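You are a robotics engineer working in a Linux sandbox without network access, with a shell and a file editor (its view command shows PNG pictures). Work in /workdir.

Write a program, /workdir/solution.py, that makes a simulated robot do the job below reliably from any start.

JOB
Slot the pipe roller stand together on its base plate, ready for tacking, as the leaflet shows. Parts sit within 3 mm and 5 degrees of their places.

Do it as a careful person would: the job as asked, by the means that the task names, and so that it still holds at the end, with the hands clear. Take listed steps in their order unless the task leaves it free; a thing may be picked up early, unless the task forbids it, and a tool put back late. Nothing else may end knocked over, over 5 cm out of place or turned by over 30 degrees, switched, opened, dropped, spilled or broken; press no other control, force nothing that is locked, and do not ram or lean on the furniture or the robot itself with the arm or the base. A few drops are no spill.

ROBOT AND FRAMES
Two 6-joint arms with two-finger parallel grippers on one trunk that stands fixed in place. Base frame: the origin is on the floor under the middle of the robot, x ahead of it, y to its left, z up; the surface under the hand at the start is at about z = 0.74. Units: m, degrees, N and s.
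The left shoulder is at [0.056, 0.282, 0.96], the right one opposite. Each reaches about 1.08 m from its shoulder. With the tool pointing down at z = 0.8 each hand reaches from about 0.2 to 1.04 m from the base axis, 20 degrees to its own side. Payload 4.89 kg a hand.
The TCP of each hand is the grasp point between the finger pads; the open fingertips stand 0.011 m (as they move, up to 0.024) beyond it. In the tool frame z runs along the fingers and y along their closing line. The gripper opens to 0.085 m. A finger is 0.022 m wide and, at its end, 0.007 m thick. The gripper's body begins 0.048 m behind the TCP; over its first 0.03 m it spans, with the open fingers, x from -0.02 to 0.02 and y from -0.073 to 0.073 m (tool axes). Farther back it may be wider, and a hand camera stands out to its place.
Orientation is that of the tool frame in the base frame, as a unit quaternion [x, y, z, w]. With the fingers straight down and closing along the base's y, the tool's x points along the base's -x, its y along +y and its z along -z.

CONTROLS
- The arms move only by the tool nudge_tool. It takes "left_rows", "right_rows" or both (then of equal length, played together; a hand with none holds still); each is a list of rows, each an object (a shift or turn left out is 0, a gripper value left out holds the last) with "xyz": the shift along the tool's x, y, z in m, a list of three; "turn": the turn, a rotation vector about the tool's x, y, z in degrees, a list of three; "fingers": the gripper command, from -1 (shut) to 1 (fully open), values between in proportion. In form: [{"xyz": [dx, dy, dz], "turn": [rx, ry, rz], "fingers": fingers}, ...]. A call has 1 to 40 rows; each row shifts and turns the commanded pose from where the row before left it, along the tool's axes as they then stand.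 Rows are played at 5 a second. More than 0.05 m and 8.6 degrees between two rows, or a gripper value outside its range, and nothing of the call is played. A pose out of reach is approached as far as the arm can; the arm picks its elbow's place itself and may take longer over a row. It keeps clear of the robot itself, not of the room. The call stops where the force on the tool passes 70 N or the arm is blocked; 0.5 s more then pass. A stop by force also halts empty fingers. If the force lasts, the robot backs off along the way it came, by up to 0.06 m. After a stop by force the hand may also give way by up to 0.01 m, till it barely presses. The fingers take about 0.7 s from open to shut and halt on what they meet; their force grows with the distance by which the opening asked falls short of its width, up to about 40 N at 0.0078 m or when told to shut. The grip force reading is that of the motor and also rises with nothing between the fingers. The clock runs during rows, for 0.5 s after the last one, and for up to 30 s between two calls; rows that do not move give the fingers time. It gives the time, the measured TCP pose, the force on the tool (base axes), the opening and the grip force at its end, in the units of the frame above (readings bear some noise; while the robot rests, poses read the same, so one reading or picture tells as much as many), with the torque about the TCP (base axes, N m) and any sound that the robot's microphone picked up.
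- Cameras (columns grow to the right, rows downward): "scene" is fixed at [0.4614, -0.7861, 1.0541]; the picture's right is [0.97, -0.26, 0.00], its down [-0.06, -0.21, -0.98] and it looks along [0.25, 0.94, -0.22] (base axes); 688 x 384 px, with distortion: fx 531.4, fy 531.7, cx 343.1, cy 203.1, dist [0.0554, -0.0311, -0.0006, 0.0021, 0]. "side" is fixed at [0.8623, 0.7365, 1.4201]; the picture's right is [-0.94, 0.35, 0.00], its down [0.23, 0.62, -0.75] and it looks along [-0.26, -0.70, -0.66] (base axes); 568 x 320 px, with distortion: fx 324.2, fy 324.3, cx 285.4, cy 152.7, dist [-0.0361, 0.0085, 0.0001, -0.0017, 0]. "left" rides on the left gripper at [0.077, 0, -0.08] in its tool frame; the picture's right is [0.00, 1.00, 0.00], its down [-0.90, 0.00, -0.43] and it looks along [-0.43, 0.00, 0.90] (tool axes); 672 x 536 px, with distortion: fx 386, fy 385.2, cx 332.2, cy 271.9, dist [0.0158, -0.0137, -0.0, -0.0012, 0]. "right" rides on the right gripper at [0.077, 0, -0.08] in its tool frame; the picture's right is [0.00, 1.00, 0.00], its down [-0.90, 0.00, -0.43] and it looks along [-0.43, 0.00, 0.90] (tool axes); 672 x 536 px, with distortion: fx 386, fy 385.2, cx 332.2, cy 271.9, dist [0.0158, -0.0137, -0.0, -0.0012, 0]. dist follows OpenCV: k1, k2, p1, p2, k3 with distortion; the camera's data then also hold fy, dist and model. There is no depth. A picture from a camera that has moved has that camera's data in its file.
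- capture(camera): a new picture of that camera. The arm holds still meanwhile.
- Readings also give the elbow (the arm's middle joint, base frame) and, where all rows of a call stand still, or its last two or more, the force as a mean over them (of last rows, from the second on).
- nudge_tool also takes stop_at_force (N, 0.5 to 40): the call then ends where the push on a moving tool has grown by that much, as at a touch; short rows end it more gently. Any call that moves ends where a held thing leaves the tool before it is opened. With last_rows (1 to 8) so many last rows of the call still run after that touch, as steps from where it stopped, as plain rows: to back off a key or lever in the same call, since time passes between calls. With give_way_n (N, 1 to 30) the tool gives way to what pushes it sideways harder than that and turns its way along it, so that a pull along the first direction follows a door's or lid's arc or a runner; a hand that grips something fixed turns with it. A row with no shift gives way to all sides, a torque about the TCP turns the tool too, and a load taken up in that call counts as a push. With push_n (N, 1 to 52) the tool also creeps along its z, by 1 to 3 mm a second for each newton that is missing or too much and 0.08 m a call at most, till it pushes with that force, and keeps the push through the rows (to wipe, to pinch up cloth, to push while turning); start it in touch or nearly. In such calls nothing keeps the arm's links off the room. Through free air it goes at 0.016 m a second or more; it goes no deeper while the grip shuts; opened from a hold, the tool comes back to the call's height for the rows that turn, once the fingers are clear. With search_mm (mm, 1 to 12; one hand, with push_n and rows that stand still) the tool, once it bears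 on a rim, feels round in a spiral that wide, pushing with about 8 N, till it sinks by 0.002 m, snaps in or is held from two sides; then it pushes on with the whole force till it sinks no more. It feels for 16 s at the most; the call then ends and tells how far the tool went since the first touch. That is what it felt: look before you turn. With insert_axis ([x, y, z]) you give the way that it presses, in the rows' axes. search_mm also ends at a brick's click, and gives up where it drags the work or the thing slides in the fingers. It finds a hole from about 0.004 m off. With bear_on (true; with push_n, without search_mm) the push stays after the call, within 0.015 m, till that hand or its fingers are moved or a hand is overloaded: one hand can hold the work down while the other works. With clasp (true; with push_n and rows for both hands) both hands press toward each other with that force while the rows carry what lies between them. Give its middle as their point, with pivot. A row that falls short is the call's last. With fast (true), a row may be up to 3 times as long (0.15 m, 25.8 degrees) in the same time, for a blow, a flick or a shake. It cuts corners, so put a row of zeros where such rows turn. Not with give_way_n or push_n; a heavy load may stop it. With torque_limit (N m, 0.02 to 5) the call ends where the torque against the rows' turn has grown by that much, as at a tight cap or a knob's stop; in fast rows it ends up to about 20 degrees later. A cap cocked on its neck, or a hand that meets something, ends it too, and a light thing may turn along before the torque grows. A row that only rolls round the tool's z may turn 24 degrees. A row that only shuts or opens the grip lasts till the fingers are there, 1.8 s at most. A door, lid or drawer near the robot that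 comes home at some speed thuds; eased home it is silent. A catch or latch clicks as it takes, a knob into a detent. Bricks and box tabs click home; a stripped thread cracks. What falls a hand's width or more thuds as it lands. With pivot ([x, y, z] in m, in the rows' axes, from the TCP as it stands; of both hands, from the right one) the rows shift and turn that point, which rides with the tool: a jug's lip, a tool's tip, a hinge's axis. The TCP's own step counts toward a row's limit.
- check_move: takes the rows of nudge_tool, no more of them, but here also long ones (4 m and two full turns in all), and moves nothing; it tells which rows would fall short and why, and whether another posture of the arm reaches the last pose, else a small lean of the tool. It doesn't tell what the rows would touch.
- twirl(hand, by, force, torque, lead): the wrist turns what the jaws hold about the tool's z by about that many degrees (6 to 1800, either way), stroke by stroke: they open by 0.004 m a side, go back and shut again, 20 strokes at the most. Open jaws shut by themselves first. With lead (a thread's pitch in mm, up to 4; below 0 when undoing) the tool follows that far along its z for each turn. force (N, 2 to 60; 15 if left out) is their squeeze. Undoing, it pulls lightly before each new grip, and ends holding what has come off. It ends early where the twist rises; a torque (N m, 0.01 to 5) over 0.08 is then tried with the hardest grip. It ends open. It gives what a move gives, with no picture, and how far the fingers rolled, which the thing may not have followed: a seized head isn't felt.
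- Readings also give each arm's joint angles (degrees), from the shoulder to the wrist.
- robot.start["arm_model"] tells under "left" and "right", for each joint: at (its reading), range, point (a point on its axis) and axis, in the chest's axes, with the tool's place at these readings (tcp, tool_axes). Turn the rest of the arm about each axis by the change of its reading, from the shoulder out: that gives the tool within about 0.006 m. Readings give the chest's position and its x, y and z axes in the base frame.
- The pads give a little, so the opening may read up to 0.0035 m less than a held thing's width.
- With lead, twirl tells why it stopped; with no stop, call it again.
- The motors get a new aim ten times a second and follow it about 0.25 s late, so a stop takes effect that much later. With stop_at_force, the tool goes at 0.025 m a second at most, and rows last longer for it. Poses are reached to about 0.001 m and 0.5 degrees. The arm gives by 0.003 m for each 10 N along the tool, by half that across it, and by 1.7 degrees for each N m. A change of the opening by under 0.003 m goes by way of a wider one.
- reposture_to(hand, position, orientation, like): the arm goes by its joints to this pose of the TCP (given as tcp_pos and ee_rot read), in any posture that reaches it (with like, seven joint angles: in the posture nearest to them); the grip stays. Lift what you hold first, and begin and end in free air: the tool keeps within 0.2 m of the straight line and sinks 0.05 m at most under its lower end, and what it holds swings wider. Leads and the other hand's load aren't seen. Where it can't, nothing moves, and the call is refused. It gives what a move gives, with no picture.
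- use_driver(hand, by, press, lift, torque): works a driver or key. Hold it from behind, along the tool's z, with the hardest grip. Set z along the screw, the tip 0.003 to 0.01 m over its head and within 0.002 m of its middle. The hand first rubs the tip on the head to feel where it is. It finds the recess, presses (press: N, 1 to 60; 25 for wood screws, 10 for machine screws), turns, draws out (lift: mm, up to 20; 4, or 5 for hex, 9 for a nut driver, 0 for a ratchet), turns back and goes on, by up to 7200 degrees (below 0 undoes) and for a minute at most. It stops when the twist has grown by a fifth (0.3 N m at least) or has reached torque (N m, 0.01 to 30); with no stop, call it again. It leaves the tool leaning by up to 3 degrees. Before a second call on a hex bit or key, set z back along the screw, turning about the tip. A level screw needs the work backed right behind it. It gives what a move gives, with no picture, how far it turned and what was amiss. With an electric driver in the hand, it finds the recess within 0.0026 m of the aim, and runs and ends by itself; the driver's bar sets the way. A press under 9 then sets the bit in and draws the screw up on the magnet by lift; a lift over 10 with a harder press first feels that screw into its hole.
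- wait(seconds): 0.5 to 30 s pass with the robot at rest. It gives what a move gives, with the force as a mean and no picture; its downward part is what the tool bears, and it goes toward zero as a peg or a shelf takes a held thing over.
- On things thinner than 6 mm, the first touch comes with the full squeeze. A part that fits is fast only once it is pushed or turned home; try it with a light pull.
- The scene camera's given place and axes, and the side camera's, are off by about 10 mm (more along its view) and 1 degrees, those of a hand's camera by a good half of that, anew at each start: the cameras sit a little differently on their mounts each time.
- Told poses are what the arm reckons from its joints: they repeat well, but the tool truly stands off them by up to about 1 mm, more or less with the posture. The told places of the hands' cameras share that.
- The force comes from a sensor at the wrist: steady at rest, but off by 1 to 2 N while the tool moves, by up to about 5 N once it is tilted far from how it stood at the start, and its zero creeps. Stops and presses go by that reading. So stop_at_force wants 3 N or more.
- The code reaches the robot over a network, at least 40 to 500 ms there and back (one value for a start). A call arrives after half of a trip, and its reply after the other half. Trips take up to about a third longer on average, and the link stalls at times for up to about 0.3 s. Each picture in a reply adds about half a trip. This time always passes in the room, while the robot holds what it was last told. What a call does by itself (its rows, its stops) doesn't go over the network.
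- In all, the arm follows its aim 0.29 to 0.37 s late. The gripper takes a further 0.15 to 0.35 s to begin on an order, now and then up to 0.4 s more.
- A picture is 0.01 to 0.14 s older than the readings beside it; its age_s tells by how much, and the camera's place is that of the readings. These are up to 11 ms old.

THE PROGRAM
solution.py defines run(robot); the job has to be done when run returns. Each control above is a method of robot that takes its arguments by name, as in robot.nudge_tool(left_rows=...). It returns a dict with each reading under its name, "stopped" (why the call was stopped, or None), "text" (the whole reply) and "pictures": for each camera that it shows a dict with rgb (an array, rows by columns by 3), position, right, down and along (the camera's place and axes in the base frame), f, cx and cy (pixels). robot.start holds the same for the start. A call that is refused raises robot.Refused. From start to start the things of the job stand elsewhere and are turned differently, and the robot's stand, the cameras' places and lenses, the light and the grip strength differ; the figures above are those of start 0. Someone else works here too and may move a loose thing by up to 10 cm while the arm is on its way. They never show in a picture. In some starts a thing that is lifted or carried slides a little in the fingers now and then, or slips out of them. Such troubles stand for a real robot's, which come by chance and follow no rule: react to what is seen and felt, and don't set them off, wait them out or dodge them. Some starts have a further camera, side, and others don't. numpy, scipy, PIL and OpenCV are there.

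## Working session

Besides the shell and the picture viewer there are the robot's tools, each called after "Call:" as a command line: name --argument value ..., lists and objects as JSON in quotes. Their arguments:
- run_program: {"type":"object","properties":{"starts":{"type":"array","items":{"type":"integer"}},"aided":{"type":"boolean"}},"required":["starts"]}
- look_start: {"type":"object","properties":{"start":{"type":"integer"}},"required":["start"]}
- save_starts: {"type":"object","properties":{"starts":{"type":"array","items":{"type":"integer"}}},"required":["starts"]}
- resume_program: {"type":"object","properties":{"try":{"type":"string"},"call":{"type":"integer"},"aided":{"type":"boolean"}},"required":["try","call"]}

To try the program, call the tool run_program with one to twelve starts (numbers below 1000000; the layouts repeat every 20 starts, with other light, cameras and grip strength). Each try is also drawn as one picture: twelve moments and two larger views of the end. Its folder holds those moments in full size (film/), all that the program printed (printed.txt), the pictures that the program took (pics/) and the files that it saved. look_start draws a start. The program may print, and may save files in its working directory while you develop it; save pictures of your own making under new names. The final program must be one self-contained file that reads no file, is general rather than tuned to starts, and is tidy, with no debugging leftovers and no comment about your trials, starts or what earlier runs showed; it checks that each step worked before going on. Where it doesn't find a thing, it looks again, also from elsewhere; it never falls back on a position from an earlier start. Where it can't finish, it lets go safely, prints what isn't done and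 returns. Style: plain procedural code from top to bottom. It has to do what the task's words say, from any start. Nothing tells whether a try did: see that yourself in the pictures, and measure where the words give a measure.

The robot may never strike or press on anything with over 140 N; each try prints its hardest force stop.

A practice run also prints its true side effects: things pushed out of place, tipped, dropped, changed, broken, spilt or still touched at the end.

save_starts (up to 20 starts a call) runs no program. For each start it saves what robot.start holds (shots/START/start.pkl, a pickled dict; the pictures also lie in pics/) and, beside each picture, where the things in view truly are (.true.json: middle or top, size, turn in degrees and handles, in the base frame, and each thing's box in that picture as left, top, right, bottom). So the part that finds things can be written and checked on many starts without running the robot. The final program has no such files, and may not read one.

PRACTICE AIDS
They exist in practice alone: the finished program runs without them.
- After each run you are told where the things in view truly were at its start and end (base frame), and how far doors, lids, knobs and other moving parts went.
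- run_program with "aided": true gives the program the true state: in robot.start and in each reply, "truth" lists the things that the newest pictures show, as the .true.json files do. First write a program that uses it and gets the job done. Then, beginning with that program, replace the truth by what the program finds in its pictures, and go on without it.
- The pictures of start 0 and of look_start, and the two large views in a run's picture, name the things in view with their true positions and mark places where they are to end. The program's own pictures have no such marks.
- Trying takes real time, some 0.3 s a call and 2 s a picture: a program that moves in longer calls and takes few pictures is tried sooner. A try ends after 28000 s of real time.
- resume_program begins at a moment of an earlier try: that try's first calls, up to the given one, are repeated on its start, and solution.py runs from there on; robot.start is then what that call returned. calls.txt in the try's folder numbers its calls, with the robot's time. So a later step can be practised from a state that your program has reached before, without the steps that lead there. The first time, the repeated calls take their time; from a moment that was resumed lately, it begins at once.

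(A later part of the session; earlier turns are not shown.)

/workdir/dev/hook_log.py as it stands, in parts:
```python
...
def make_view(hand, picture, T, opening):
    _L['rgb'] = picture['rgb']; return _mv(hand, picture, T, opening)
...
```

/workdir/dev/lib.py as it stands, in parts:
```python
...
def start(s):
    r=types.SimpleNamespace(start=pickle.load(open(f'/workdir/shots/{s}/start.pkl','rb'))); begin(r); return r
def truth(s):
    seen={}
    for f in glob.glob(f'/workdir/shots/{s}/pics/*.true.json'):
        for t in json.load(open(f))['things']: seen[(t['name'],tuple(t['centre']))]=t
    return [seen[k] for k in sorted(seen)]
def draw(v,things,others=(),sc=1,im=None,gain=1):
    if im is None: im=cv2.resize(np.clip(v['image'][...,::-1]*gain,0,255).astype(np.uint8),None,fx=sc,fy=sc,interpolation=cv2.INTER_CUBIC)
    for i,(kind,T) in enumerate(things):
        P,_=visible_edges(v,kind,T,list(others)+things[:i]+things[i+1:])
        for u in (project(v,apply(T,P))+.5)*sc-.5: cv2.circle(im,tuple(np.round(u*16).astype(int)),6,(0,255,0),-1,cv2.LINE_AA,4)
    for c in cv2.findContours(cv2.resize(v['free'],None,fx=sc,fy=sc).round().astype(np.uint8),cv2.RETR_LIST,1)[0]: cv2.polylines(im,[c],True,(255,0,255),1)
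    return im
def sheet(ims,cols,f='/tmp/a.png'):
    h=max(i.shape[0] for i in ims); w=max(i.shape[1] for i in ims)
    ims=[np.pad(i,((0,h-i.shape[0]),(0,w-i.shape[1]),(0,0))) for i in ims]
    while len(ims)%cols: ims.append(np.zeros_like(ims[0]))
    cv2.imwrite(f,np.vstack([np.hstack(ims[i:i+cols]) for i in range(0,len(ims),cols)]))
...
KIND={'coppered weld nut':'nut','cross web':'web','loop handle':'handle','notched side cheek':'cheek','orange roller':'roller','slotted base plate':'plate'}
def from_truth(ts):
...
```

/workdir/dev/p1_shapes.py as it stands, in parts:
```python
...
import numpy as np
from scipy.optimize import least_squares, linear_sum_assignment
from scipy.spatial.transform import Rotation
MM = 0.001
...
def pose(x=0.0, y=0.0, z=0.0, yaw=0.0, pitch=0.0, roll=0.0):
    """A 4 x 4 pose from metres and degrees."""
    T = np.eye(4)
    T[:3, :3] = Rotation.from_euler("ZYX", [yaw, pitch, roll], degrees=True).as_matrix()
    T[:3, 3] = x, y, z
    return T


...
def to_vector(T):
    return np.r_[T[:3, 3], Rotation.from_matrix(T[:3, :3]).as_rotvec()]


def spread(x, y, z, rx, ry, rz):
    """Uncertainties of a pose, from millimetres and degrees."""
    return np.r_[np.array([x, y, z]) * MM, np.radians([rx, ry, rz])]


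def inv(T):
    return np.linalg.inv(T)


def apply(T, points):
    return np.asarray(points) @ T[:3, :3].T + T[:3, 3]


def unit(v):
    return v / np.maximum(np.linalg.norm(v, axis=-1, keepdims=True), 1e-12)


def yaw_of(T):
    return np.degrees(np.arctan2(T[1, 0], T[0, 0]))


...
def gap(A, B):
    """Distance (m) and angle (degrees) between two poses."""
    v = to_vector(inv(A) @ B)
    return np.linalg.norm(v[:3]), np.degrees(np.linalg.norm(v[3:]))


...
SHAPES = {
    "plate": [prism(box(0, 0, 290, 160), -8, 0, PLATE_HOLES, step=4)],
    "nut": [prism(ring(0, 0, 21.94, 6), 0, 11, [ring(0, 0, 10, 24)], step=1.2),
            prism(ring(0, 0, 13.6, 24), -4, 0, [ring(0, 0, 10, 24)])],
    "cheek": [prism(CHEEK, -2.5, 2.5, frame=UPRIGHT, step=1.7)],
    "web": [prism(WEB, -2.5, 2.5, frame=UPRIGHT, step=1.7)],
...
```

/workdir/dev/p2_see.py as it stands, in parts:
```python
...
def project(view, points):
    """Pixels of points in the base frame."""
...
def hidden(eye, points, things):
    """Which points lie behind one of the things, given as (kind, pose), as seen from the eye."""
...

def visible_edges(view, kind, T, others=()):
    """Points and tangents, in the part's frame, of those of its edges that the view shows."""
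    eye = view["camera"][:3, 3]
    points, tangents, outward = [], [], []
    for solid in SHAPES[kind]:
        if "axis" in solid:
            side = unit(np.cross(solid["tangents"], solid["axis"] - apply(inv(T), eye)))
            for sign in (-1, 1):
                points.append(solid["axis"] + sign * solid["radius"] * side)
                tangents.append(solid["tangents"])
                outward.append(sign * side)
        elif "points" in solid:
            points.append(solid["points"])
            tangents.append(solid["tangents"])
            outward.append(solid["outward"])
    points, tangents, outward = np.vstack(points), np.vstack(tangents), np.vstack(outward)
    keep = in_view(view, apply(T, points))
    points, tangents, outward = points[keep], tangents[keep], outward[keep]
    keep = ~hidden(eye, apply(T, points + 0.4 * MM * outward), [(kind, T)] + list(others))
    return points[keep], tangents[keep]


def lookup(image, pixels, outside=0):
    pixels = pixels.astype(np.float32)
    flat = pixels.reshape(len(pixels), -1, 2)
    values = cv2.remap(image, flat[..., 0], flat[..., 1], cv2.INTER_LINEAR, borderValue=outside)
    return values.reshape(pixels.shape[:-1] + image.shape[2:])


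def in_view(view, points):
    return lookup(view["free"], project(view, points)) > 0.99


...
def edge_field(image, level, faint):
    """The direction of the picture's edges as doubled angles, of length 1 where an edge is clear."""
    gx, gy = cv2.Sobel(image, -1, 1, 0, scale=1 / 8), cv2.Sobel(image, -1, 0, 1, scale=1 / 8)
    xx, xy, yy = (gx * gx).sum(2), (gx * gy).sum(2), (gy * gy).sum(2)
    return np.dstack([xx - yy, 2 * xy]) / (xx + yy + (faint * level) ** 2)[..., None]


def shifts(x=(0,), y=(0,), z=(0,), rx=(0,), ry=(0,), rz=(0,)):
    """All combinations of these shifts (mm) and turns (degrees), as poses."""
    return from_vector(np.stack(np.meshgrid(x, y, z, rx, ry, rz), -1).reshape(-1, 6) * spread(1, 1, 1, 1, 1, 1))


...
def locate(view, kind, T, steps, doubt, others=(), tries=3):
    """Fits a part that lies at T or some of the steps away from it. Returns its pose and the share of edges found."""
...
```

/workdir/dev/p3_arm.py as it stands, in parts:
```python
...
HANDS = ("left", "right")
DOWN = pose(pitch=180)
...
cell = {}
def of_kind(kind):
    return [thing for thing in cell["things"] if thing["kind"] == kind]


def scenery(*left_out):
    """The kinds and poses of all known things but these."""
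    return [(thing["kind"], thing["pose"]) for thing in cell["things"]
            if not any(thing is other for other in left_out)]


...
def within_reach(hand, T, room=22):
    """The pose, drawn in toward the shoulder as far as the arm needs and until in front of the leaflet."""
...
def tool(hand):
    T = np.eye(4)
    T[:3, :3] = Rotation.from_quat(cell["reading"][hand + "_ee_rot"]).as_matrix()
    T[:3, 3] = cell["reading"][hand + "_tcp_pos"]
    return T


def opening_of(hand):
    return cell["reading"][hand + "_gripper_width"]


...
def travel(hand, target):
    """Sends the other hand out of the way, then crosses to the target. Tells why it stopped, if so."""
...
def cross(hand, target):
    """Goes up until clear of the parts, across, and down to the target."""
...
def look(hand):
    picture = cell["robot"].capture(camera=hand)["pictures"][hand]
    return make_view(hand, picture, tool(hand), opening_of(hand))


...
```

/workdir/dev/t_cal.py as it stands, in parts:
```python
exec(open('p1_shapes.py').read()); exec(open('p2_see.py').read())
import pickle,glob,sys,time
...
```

```bash
cd /workdir/dev; cat >> lib.py <<'E'
def load(run):
    d=pickle.load(open(f'/workdir/runs/{run}/views.pkl','rb')); d['run']=run; return d
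def view_of(d,i,final=False):
    m=d['views'][i]; h=m['hand']; l=m['lens']
    cell.setdefault('mount',{}); cell.setdefault('calibrated',{})
    cell['mount'][h]=d['mount'][h] if final else m['mount']; cell['calibrated'][h]=final or m['calibrated']; cell['things']=[dict(t) for t in m['things']]
    rgb=cv2.imread(f"/workdir/runs/{d['run']}/v{i:03d}.png")[...,::-1]
    return make_view(h,{'rgb':rgb,'f':l[0],'fy':l[1],'cx':l[2],'cy':l[3],'dist':l[4:]},m['tool'],m['opening'])
V=lambda T:to_vector(T)/spread(1,1,1,1,1,1)
E
cat > t_slide.py <<'E'
from lib import *
import sys
for run in sys.argv[1:]:
    d=load(run); print(run); line=''
    for i,m in enumerate(d['views']):
        if len(m['fits'])==2 and m['fits'][1][0]=='plate' and m['fits'][0][0]!='plate' and len(d['views'][i+1]['fits'])==2 and d['views'][i+1]['fits'][0][0]=='plate':
            k,T0,T1,sh=m['fits'][0]
            ts=[(t,from_truth([t])[0]['pose']) for t in m['truth'] if KIND.get(t['name'])==k]
            t,T=min(ts,key=lambda a:np.linalg.norm(a[1][:3,3]-T0[:3,3]))
            e=apply(inv(T0),T[:3,3])*1000; f=V(inv(T0)@T1)
            line+=f" | {k[0]} {e[0]:.0f},{e[1]:.0f},{e[2]:.0f} t{t['tilt']%90} ({f[0]:.0f},{f[2]:.0f},{f[4]:.0f})"
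    print(line)
E
python t_slide.py 008_start0 $(cd ../runs; ls -d 009*)
```

```text
008_start0
 | n 0,-0,-0 t0 (-0,0,0) | n -1,-1,0 t0 (-0,0,-0) | n -0,-1,-0 t0 (-1,1,1) | n -1,-0,0 t0 (-0,0,0) | c 0,-1,1 t1 (0,-1,-0) | c 0,-0,1 t0 (0,2,0) | w 0,-1,0 t0 (-0,1,1) | w -1,-0,1 t1 (-1,3,0) | w -1,-0,0 t1 (-0,1,-1) | r -1,-0,0 t89 (-0,0,0) | r 0,-0,1 t0 (0,-0,-0) | h 0,-0,-2 t2 (1,-1,-0) | h 0,-0,-0 t0 (-0,1,-0)
009_start1
 | n -1,1,0 t1 (-1,2,1) | n -1,1,-3 t0 (-1,-2,0) | n 0,0,0 t0 (-1,1,-0) | n 0,1,-0 t1 (-1,0,-0) | c 1,-0,1 t0 (-0,1,0) | c 1,-1,-0 t0 (-1,-0,0) | w 6,1,-3 t0 (4,-2,1) | w 4,0,1 t0 (4,2,1) | w -1,1,1 t0 (-1,2,1) | r -1,-0,-0 t89 (0,-1,-0) | r -2,-1,-0 t89 (0,-1,-0) | h -0,-2,1 t1 (-0,1,-0) | h 0,0,-0 t1 (-1,0,-0)
009_start13
 | n -1,0,1 t0 (-1,2,-0) | n 0,-1,-0 t1 (-1,-0,0) | n -1,-0,1 t0 (-1,1,0) | n -1,-1,-0 t1 (-1,1,0) | c -1,0,-1 t0 (-0,-0,0) | c 1,1,0 t1 (0,0,-0) | w -1,-1,1 t0 (1,-2,-1) | w -1,-0,-0 t1 (0,-0,-1) | w -1,0,0 t1 (0,-1,0) | r -0,-1,-0 t0 (0,-1,-0) | r 1,-0,0 t0 (1,-0,-1) | h 1,-1,-1 t0 (0,-0,0) | h -2,-1,1 t1 (-1,2,-1)
009_start19
 | n 0,0,1 t1 (-1,1,1) | n -0,0,-0 t0 (-1,1,-0) | n -1,-0,1 t0 (-1,1,0) | n 1,-0,-0 t0 (-0,0,-0) | c -0,1,-1 t1 (-0,0,0) | c -0,-0,0 t0 (-0,0,0) | w 2,-0,0 t0 (2,1,-0) | w -0,-0,-0 t0 (-0,1,-0) | w 5,-0,2 t0 (4,1,1) | r -1,0,-0 t0 (-1,0,1) | r 0,-0,1 t0 (1,1,1) | h 1,-1,-0 t1 (0,-0,-0) | h 0,-1,0 t0 (-1,2,1)
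009_start2
 | n -0,0,-1 t1 (-1,0,-0) | n -0,1,1 t0 (-0,2,-0) | n 0,0,-1 t1 (-0,1,1) | n -1,-0,-0 t0 (-1,1,-0) | c -0,-0,-1 t1 (-2,0,1) | c -1,0,-1 t1 (-2,-1,2) | w 0,-0,1 t0 (0,1,-0) | w -1,-0,0 t1 (-1,0,0) | w 5,-0,0 t0 (6,1,0) | r -1,-0,-1 t0 (-1,0,-0) | r -1,-1,-0 t0 (-0,1,1) | h -0,1,1 t0 (0,0,-0) | h -0,-0,1 t0 (-1,1,0)
009_start3
 | n 1,1,1 t1 (-0,1,0) | n 1,-0,0 t1 (-0,-0,0) | n -1,0,1 t0 (-1,2,0) | n -1,-0,1 t0 (-0,1,0) | c 0,1,-0 t0 (-0,0,-0) | c 0,-0,-1 t0 (-0,-0,0) | w -0,-0,1 t0 (1,1,-1) | w -1,-0,0 t0 (-0,1,-0) | w -0,-0,0 t0 (1,1,-1) | r 1,1,1 t0 (1,-0,-0) | r 0,0,-1 t0 (1,-2,-0) | h 0,2,0 t0 (-0,-1,0) | h -1,0,1 t1 (-2,2,-1)
009_start9
 | n -0,-1,0 t0 (-1,1,1) | n 1,-1,1 t0 (0,1,0) | n -1,-0,-0 t1 (-1,1,1) | n -1,-1,1 t1 (-1,1,-1) | c 0,-1,-1 t1 (-0,-1,0) | c -0,-0,0 t1 (-1,-2,1) | w -1,-1,1 t0 (-0,0,-0) | w -0,-0,-4 t1 (0,-3,-1) | w -1,-1,1 t0 (0,-0,-0) | r -2,-1,0 t89 (-1,0,1) | r -1,0,1 t0 (0,1,1) | h 1,0,0 t1 (1,1,-1) | h -0,-1,-0 t0 (-0,2,0)
```

```bash
cd /workdir/runs; grep -E "v(15|16|17|18|19|20|21) |#6[5-9]|calibrate" 009_start1/log.txt | cut -c1-130; echo; grep -E "v(18|19|20|21) |#6[5-9]|#70|calibrate" 009_start2/log.txt | cut -c1-130; grep -E "locate v.* web" 009_start1/log.txt | head -8 | cut -c1-100; cd ../dev; cat > t2.py <<'E'
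from lib import *
ims=[]
for run,i in (('009_start1',20),('009_start2',20),('009_start13',20),('009_start19',25),('009_start9',25),('009_start9',27)):
    d=load(run); v=view_of(d,i); m=d['views'][i]
    fits=[(k,T1) for k,T0,T1,s in m['fits']]
    ims.append(draw(v,fits,gain=1.2))
    print(run,i,'tool',V(m['tool'])[:3],[(k,V(T)[:3]) for k,T in fits],[t['centre'] for t in m['truth'] if 'plate' in t['name']])
sheet(ims,3)
E
python t2.py
```

```text
  36.6 calibrate left True mount [-5.37 -2.62  8.01 -0.21 -0.16  0.33] plate [803.4   62.48 748.32   0.15   0.02  19.37] [2.5s]
  80.5 calibrate right True mount [-0.1   1.16 -1.09  0.02 -0.29  0.12] plate [805.02  61.26 747.98   0.02   0.03  19.38] [2.3s]
 113.2 locate v15 nut d=[-0.25  0.23  1.24 -0.06  0.38 -0.08] share 0.80 [0.0s]
 113.2 locate v15 plate d=[-0.08 -0.21 -0.06 -0.01 -0.01  0.01] share 0.79 [0.1s]
 116.0 locate v16 nut d=[-0.54  0.22  1.55 -0.06  0.63 -0.04] share 0.82 [0.0s]
 116.0 locate v16 plate d=[ 0.27  0.24  0.09  0.    0.   -0.01] share 0.80 [0.1s]
 125.8 locate v17 plate d=[-0.2  -0.01  0.02  0.   -0.01 -0.01] share 0.81 [0.1s]
 125.8 locate v17 nut d=[ 0.18  0.31  0.09 -0.49 -0.01 -0.36] share 0.74 [0.1s]
 139.0 locate v18 nut d=[ 1.67 -0.47  0.16 -0.13 -0.21 -0.22] share 0.81 [0.1s]
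 159.4 locate v19 nut d=[-0.72  0.2  -1.83 -0.11  0.43 -0.15] share 0.85 [0.0s]
 159.4 locate v19 plate d=[ 0.24  0.03  0.02 -0.02  0.01  0.02] share 0.87 [0.1s]
 162.2 locate v20 nut d=[-0.69  0.2  -1.86 -0.12  0.44 -0.17] share 0.84 [0.0s]
 162.2 locate v20 plate d=[-0.01  0.16  0.05  0.    0.01 -0.02] share 0.87 [0.1s]
 164.2   #68 right {'stop_at_force': 8} p [710.2 -35.1 778.7] F [0.1, 0.3, -0.4] w 0.0187 stopped in row 10 (right hand): TOUCH
 167.1   #69 right {'push_n': 15, 'search_mm': 2.5} p [708.6 -36.2 775.5] F [0.5, -0.1, 1.2] w 0.0187 stopped in row 2 (right hand
 178.8 locate v21 plate d=[-0.47 -0.27  0.09  0.   -0.04 -0.05] share 0.88 [0.1s]
 178.8 locate v21 nut d=[-0.28 -0.81  0.36 -1.12 -0.39 -0.75] share 0.81 [0.1s]

  33.4 calibrate left True mount [-7.79  5.27 10.31  0.05 -0.36  0.29] plate [778.77 102.93 747.99  -0.     0.   -71.09] [2.9s]
  72.5 calibrate right True mount [ 5.5   2.63  5.22 -0.33  0.55 -0.24] plate [778.41 102.8  749.32  -0.06  -0.09 -70.96] [2.4s]
 129.1 locate v18 nut d=[ 0.28 -0.05  0.29 -0.18  0.12  0.04] share 0.85 [0.1s]
 146.2 locate v19 nut d=[-0.32  0.11  1.52 -0.    0.17 -0.03] share 0.87 [0.0s]
 146.2 locate v19 plate d=[-0.03 -0.13 -0.1   0.03  0.03 -0.02] share 0.88 [0.1s]
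 148.4 locate v20 nut d=[-0.36  0.11  1.6   0.01 -0.01 -0.09] share 0.84 [0.0s]
 148.4 locate v20 plate d=[ 0.34  0.13 -0.04  0.03  0.    0.01] share 0.86 [0.1s]
 149.8   #69 left {'stop_at_force': 8} p [684.8 199.7 776.8] F [0.3, 0.6, 1.3] w 0.0188 stopped in row 10 (left hand): TOUCH
 152.4   #70 left {'push_n': 15, 'search_mm': 2.5} p [682.7 200.2 772.5] F [-0.1, -0.1, 2.0] w 0.0188 stopped in row 2 (left hand)
 166.7 locate v21 plate d=[-0.63  0.09 -0.21 -0.02  0.01  0.06] share 0.91 [0.1s]
 166.7 locate v21 nut d=[-0.22  0.23  0.38 -0.63 -0.51 -0.02] share 0.85 [0.1s]
 391.8 locate v38 web d=[-4.84 -0.81 -0.07  0.54 -0.02  0.31] share 0.89 [0.1s]
 411.2 locate v39 web d=[ 4.56 -0.01 -2.54 -0.1   1.14 -0.04] share 0.76 [0.1s]
 414.0 locate v40 web d=[ 4.47 -0.04 -2.02 -0.1   1.42 -0.01] share 0.78 [0.1s]
 428.5 locate v41 web d=[ 0.38  0.05 -0.13  0.04  0.02 -0.11] share 0.86 [0.1s]
 439.4 locate v42 web d=[-3.89 -0.55  0.12  0.57 -0.04  0.15] share 0.92 [0.1s]
 458.6 locate v43 web d=[ 4.48  0.03  1.51 -0.15 -0.06  0.01] share 0.77 [0.1s]
 461.5 locate v44 web d=[ 4.24 -0.01  2.05 -0.17  1.17  0.04] share 0.77 [0.1s]
 476.8 locate v45 web d=[ 0.36 -0.29  0.15 -0.53 -0.14 -0.3 ] share 0.92 [0.1s]
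009_start1 20 tool [710.7 -34.8 787.2] [('nut', array([710.33, -34.5 , 759.74])), ('plate', array([805.15,  61.53, 748.1 ]))] [[0.804, 0.062, 0.744]]
009_start2 20 tool [684.4 199.6 784. ] [('nut', array([684.13, 199.56, 760.  ])), ('plate', array([778.72, 102.82, 748.14]))] [[0.779, 0.103, 0.744]]
009_start13 20 tool [779.7 -94.1 785.4] [('nut', array([778.97, -93.8 , 759.58])), ('plate', array([745.81,  37.35, 747.73]))] [[0.746, 0.036, 0.744]]
009_start19 25 tool [655.1 243.2 786. ] [('nut', array([656.92, 244.3 , 759.69])), ('plate', array([776.2 , 180.86, 748.3 ]))] [[0.776, 0.18, 0.744]]
009_start9 25 tool [570.1 -11.6 785.4] [('nut', array([569.5 , -11.43, 760.42])), ('plate', array([703.58,   8.17, 748.24]))] [[0.704, 0.007, 0.744]]
009_start9 27 tool [ 949.6 -292.4  840.1] [('nut', array([ 952.7 , -292.49,  743.53]))] [[0.704, 0.006, 0.744]]
```

View /tmp/a.png

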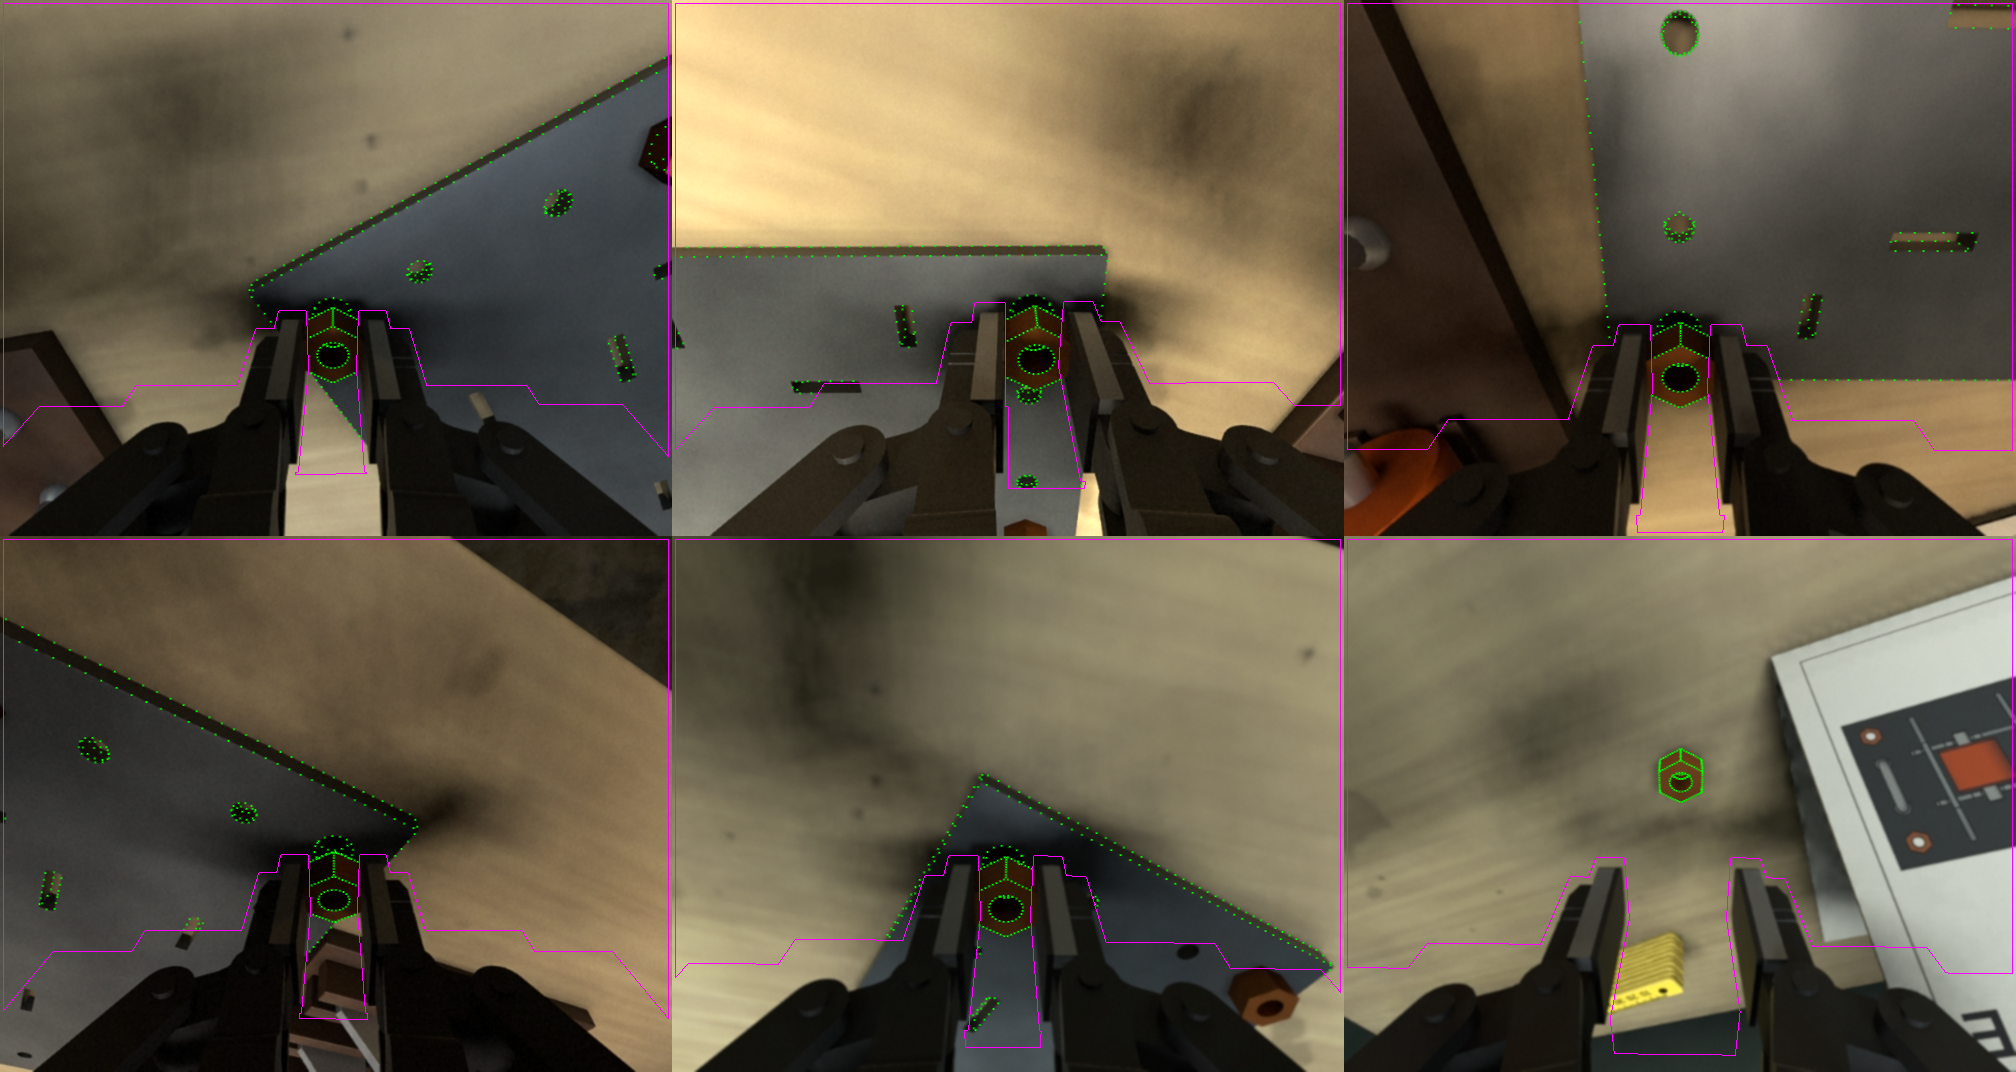

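```bash
cd /workdir/dev; python - <<'E'
s=open('p2_see.py').read()
old=s[s.index('def visible_edges('):s.index('def lookup(')]
new='''def edges_from(eye, kind, T, others=()):
    """Points and tangents, in the part's frame, of those of its edges that can be seen from the eye."""
    points, tangents, outward = [], [], []
    for solid in SHAPES[kind]:
        if "axis" in solid:
            side = unit(np.cross(solid["tangents"], solid["axis"] - apply(inv(T), eye)))
            for sign in (-1, 1):
                points.append(solid["axis"] + sign * solid["radius"] * side)
                tangents.append(solid["tangents"])
                outward.append(sign * side)
        elif "points" in solid:
            points.append(solid["points"])
            tangents.append(solid["tangents"])
            outward.append(solid["outward"])
    points, tangents, outward = np.vstack(points), np.vstack(tangents), np.vstack(outward)
    keep = ~hidden(eye, apply(T, points + 0.4 * MM * outward), [(kind, T)] + list(others))
    return points[keep], tangents[keep]


def visible_edges(view, kind, T, others=()):
    points, tangents = edges_from(view["camera"][:3, 3], kind, T, others)
    keep = in_view(view, apply(T, points)) if len(points) else []
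    return points[keep], tangents[keep]


'''
s=s.replace(old,new)
open('p2_see.py','w').write(s)
E
cat > p4_find.py <<'E'


# ---------------------------------------------------------------- finding things

MAP_STEP = 0.0025
MAP_X, MAP_Y = np.arange(0.22, 1.2, MAP_STEP)[:384], np.arange(-0.72, 0.73, MAP_STEP)[:576]


def viewpoint(hand, point, distance, yaw=0, pitch=0, roll=0):
    """The tool pose from which the hand's camera has a point in the part of its picture that the fingers leave free."""
    turn = pose(pitch=pitch, roll=roll) @ pose(yaw=yaw) @ DOWN
    aimed = apply(turn @ cell["mount"][hand], np.array([0, -0.15, 1]) * distance)
    return within_reach(hand, pose(*(point - aimed)) @ turn)


def look_over_table(variant):
    """Pictures of the whole table from high above; each variant takes them from other places."""
    views = []
    for hand, side in zip(HANDS, (1, -1)):
        y, yaw, height = ((0.22, 0, 0.38), (0.1, -40, 0.33), (0.36, 35, 0.33))[variant % 3]
        for x, pitch in ((0.48, 0), (0.64, -8), (0.78, -20)):
            T = pose(x, side * (y + 0.04) - 0.04, cell["table"] + height, pitch=pitch) @ pose(yaw=side * yaw) @ DOWN
            travel(hand, within_reach(hand, T))
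            views.append(look(hand))
    return views


def scan(views, kind, T, turns, count=6):
    """Shifts and turns a flat thing, at pose T over the base's origin, over the table. Returns its likeliest poses."""
    ground = np.stack(np.broadcast_arrays(MAP_X[:, None], MAP_Y, T[2, 3]), -1)
    field, seen = 0, 0
    for view in views:
        pixels = project(view, ground)
        free = cv2.erode(lookup(view["free"], pixels), np.ones((3, 3)))
        edges = edge_field(lookup(view["image"], pixels), lookup(view["level"], pixels, 255), view["faint"])
        field, seen = field + edges * free[..., None], seen + free
    field = cv2.GaussianBlur(field / np.maximum(seen, 1)[..., None], (0, 0), 1.2)
    spectrum = fft2((field[..., 0] - 1j * field[..., 1]).astype(np.complex64))
    points, tangents = edges_from([0, 0, 20], kind, T)
    scores = []
    for turn in turns:
        U = pose(yaw=turn) @ T
        cells, along = np.round(apply(U, points)[:, :2] / MAP_STEP).astype(int), tangents @ U[:3, :3].T
        kernel = np.zeros(spectrum.shape, np.complex64)
        kernel[tuple(-cells.T)] = (along[:, 0] - 1j * along[:, 1]) ** 2
        scores.append(ifft2(spectrum * fft2(kernel.conj())).real / np.abs(kernel).sum())
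    best, which = np.max(scores, 0), np.argmax(scores, 0)
    poses = []
    for _ in range(count):
        i, j = np.unravel_index(best.argmax(), best.shape)
        poses.append(pose(MAP_X[i], MAP_Y[j], 0, turns[which[i, j]]) @ T)
        best[max(i - 6, 0):i + 7, max(j - 6, 0):j + 7] = -1
    return poses


def best_view(views, kind, T):
    """The view that shows most of a thing."""
    return max(views, key=lambda view: len(visible_edges(view, kind, T)[0])
               / np.linalg.norm(view["camera"][:3, 3] - T[:3, 3]) ** 0.5)


def find_flat(views, kind, top):
    """Finds the plate, the rack or the board by its outline. Returns the pose and the share of its edges found."""
    span, fits = np.arange(-8, 8.1, 2), []
    for T in scan(views, kind, pose(z=cell["table"] + top), np.arange(-90, 90, 2)):
        if all(gap(T, U)[0] > 0.1 for other, U in scenery() if other in ("plate", "rack", "board") and other != kind):
            fits.append(locate(best_view(views, kind, T), kind, T, shifts(x=span, y=span, rz=(-2, -1, 0, 1, 2)),
                               spread(10, 10, 4, 0.7, 0.7, 3), scenery(*of_kind(kind)), 1))
    return max(fits, key=lambda fit: fit[1], default=(None, 0))
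E
sed -i 's/^from scipy.optimize/from scipy.fft import fft2, ifft2\nfrom scipy.optimize/' p1_shapes.py
cat > t3.py <<'E'
from lib import *
for s in range(20):
    r=start(s); tr={t['kind']:t['pose'] for t in from_truth(truth(s))}
    views=[make_view(h,r.start['pictures'][h],tool(h),opening_of(h)) for h in HANDS]
    line=str(s); t0=time.time()
    for k,top in (('plate',.008),('board',.012),('rack',.01)):
        T,sh=find_flat(views,k,top)
        if T is None: line+=' none'; continue
        cell['things'].append({'kind':k,'pose':T})
        if k not in tr: line+=' ?'; continue
        line+=f" | {k} {((T-tr[k])[:2,3]*1000).round()} {(yaw_of(T)-yaw_of(tr[k])+90)%180-90:.0f} {sh:.2f}"
    print(line,'%.1fs'%(time.time()-t0),flush=True)
E
python t3.py
```

```text
0 | plate [ 18. 283.] 73 0.39 | board [ 2. -1.] 0 0.81 | rack [-141.   -1.] -0 0.28 1.4s
1 | plate [-20. 356.] 70 0.47 | board [-0.  1.] 0 0.80 none 1.3s
2 | plate [-198.  261.] -19 0.30 | board [-0. -7.] 89 0.84 | rack [-10.  12.] 1 0.58 1.4s
3 | plate [7. 1.] -0 0.89 | board [  4. -14.] -90 0.82 | rack [-1. -1.] 0 0.43 1.6s
4 | plate [-2. -1.] 1 0.88 | board [13. -6.] 90 0.73 | rack [-6. -1.] 1 0.76 1.7s
5 | plate [11. -5.] 0 0.86 | board [-5.  2.] 0 0.77 | rack [12. -5.] 0 0.67 1.7s
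6 | plate [-4. -2.] -0 0.83 | board [  9. -12.] 90 0.76 | rack [-0. -2.] -1 0.57 1.8s
7 | plate [ 8. -2.] -0 0.89 | board [10. -8.] -0 0.70 | rack [ 9. -2.] -0 0.66 1.6s
8 | plate [-10.  -3.] 1 0.89 | board [-3.  2.] -90 0.75 | rack [ 9. -0.] 0 0.53 1.6s
9 | plate [-3.  3.] 0 0.74 | board [ 3. 11.] -90 0.59 | rack [-3.  0.] -0 0.66 1.6s
10 | plate [ -72. -337.] -22 0.35 | board [  -8. -214.] -0 0.47 | rack [-8. -7.] 0 0.54 1.5s
11 | plate [6. 4.] -1 0.92 | board [-2.  2.] -0 0.79 | rack [-206.    0.] -0 0.24 1.6s
12 | plate [ 1. -2.] -1 0.89 | board [3. 4.] 90 0.76 | rack [ 3. -2.] -0 0.70 1.6s
13 | plate [-10. 368.] 12 0.33 | board [ 4. -4.] -90 0.70 none 1.3s
14 | plate [ -5. -14.] -0 0.86 | board [10. -2.] 89 0.66 | rack [ -9. -14.] -0 0.60 1.5s
15 | plate [ 2. -3.] 1 0.81 | board [ -3. -11.] -90 0.82 | rack [ 2. -3.] 0 0.59 1.6s
16 | plate [  84. -291.] -71 0.35 | board [ -37. -226.] 0 0.47 | rack [-1.  1.] -0 0.57 1.6s
17 | plate [132. 302.] 70 0.27 | board [  7. 631.] 0 0.60 | rack [-96.   1.] 0 0.36 1.4s
18 | plate [-4. -6.] 0 0.84 | board [-115.  577.] 90 0.64 | rack [-3. -7.] -0 0.61 1.4s
19 | plate [2. 2.] -1 0.79 | board [7. 7.] -90 0.80 | rack [4. 1.] 0 0.54 1.5s
```

```bash
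cd /workdir/dev; sed -i 's/fft2(kernel.conj())/fft2(kernel)/' p4_find.py; python t3.py | cut -c1-45; cat > t2.py <<'E'
from lib import *
ims=[]
for run in ('008_start0','009_start3'):
    d=load(run)
    for kind,holder in (('roller','board'),('cheek','rack')):
        i=[i for i,m in enumerate(d['views']) if len(m['fits'])==1 and m['fits'][0][0]==kind][0]
        v=view_of(d,i); h=of_kind(holder)[0]
        ims.append(draw(v,[(holder,h['pose'])],scenery(h),gain=1.5))
sheet(ims,2)
E
python t2.py
```

```text
0 | plate [ 0. -1.] 0 0.87 | board [ 2. -1.] 
1 | plate [-2.  7.] -0 0.88 | board [-0.  1.]
2 | plate [-1. -6.] 0 0.35 | board [-0. -7.] 
3 | plate [7. 1.] -0 0.89 | board [  4. -14.]
4 | plate [-2. -1.] 1 0.88 | board [13. -6.] 
5 | plate [11. -5.] 0 0.86 | board [-5.  2.] 
6 | plate [-4. -2.] -0 0.83 | board [  9. -12
7 | plate [ 8. -2.] -0 0.89 | board [10. -8.]
8 | plate [-10.  -3.] 1 0.89 | board [-3.  2.
9 | plate [-2.  6.] 0 0.55 | board [ 3. 11.] 
10 | plate [-6. -6.] 0 0.88 | board [-5.  5.]
11 | plate [6. 4.] -1 0.92 | board [-2.  2.] 
12 | plate [ 1. -2.] -1 0.89 | board [3. 4.] 
13 | plate [ 0. -3.] 0 0.89 | board [ 4. -4.]
14 | plate [ -5. -14.] -0 0.86 | board [10. -
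15 | plate [ 2. -3.] 1 0.81 | board [ -3. -11
16 | plate [-2.  1.] 0 0.77 | board [-3. -0.]
17 | plate [4. 3.] 1 0.83 | board [  7. 632.]
18 | plate [-4. -6.] 0 0.84 | board [-115.  5
19 | plate [2. 2.] -1 0.79 | board [7. 7.] -9
```

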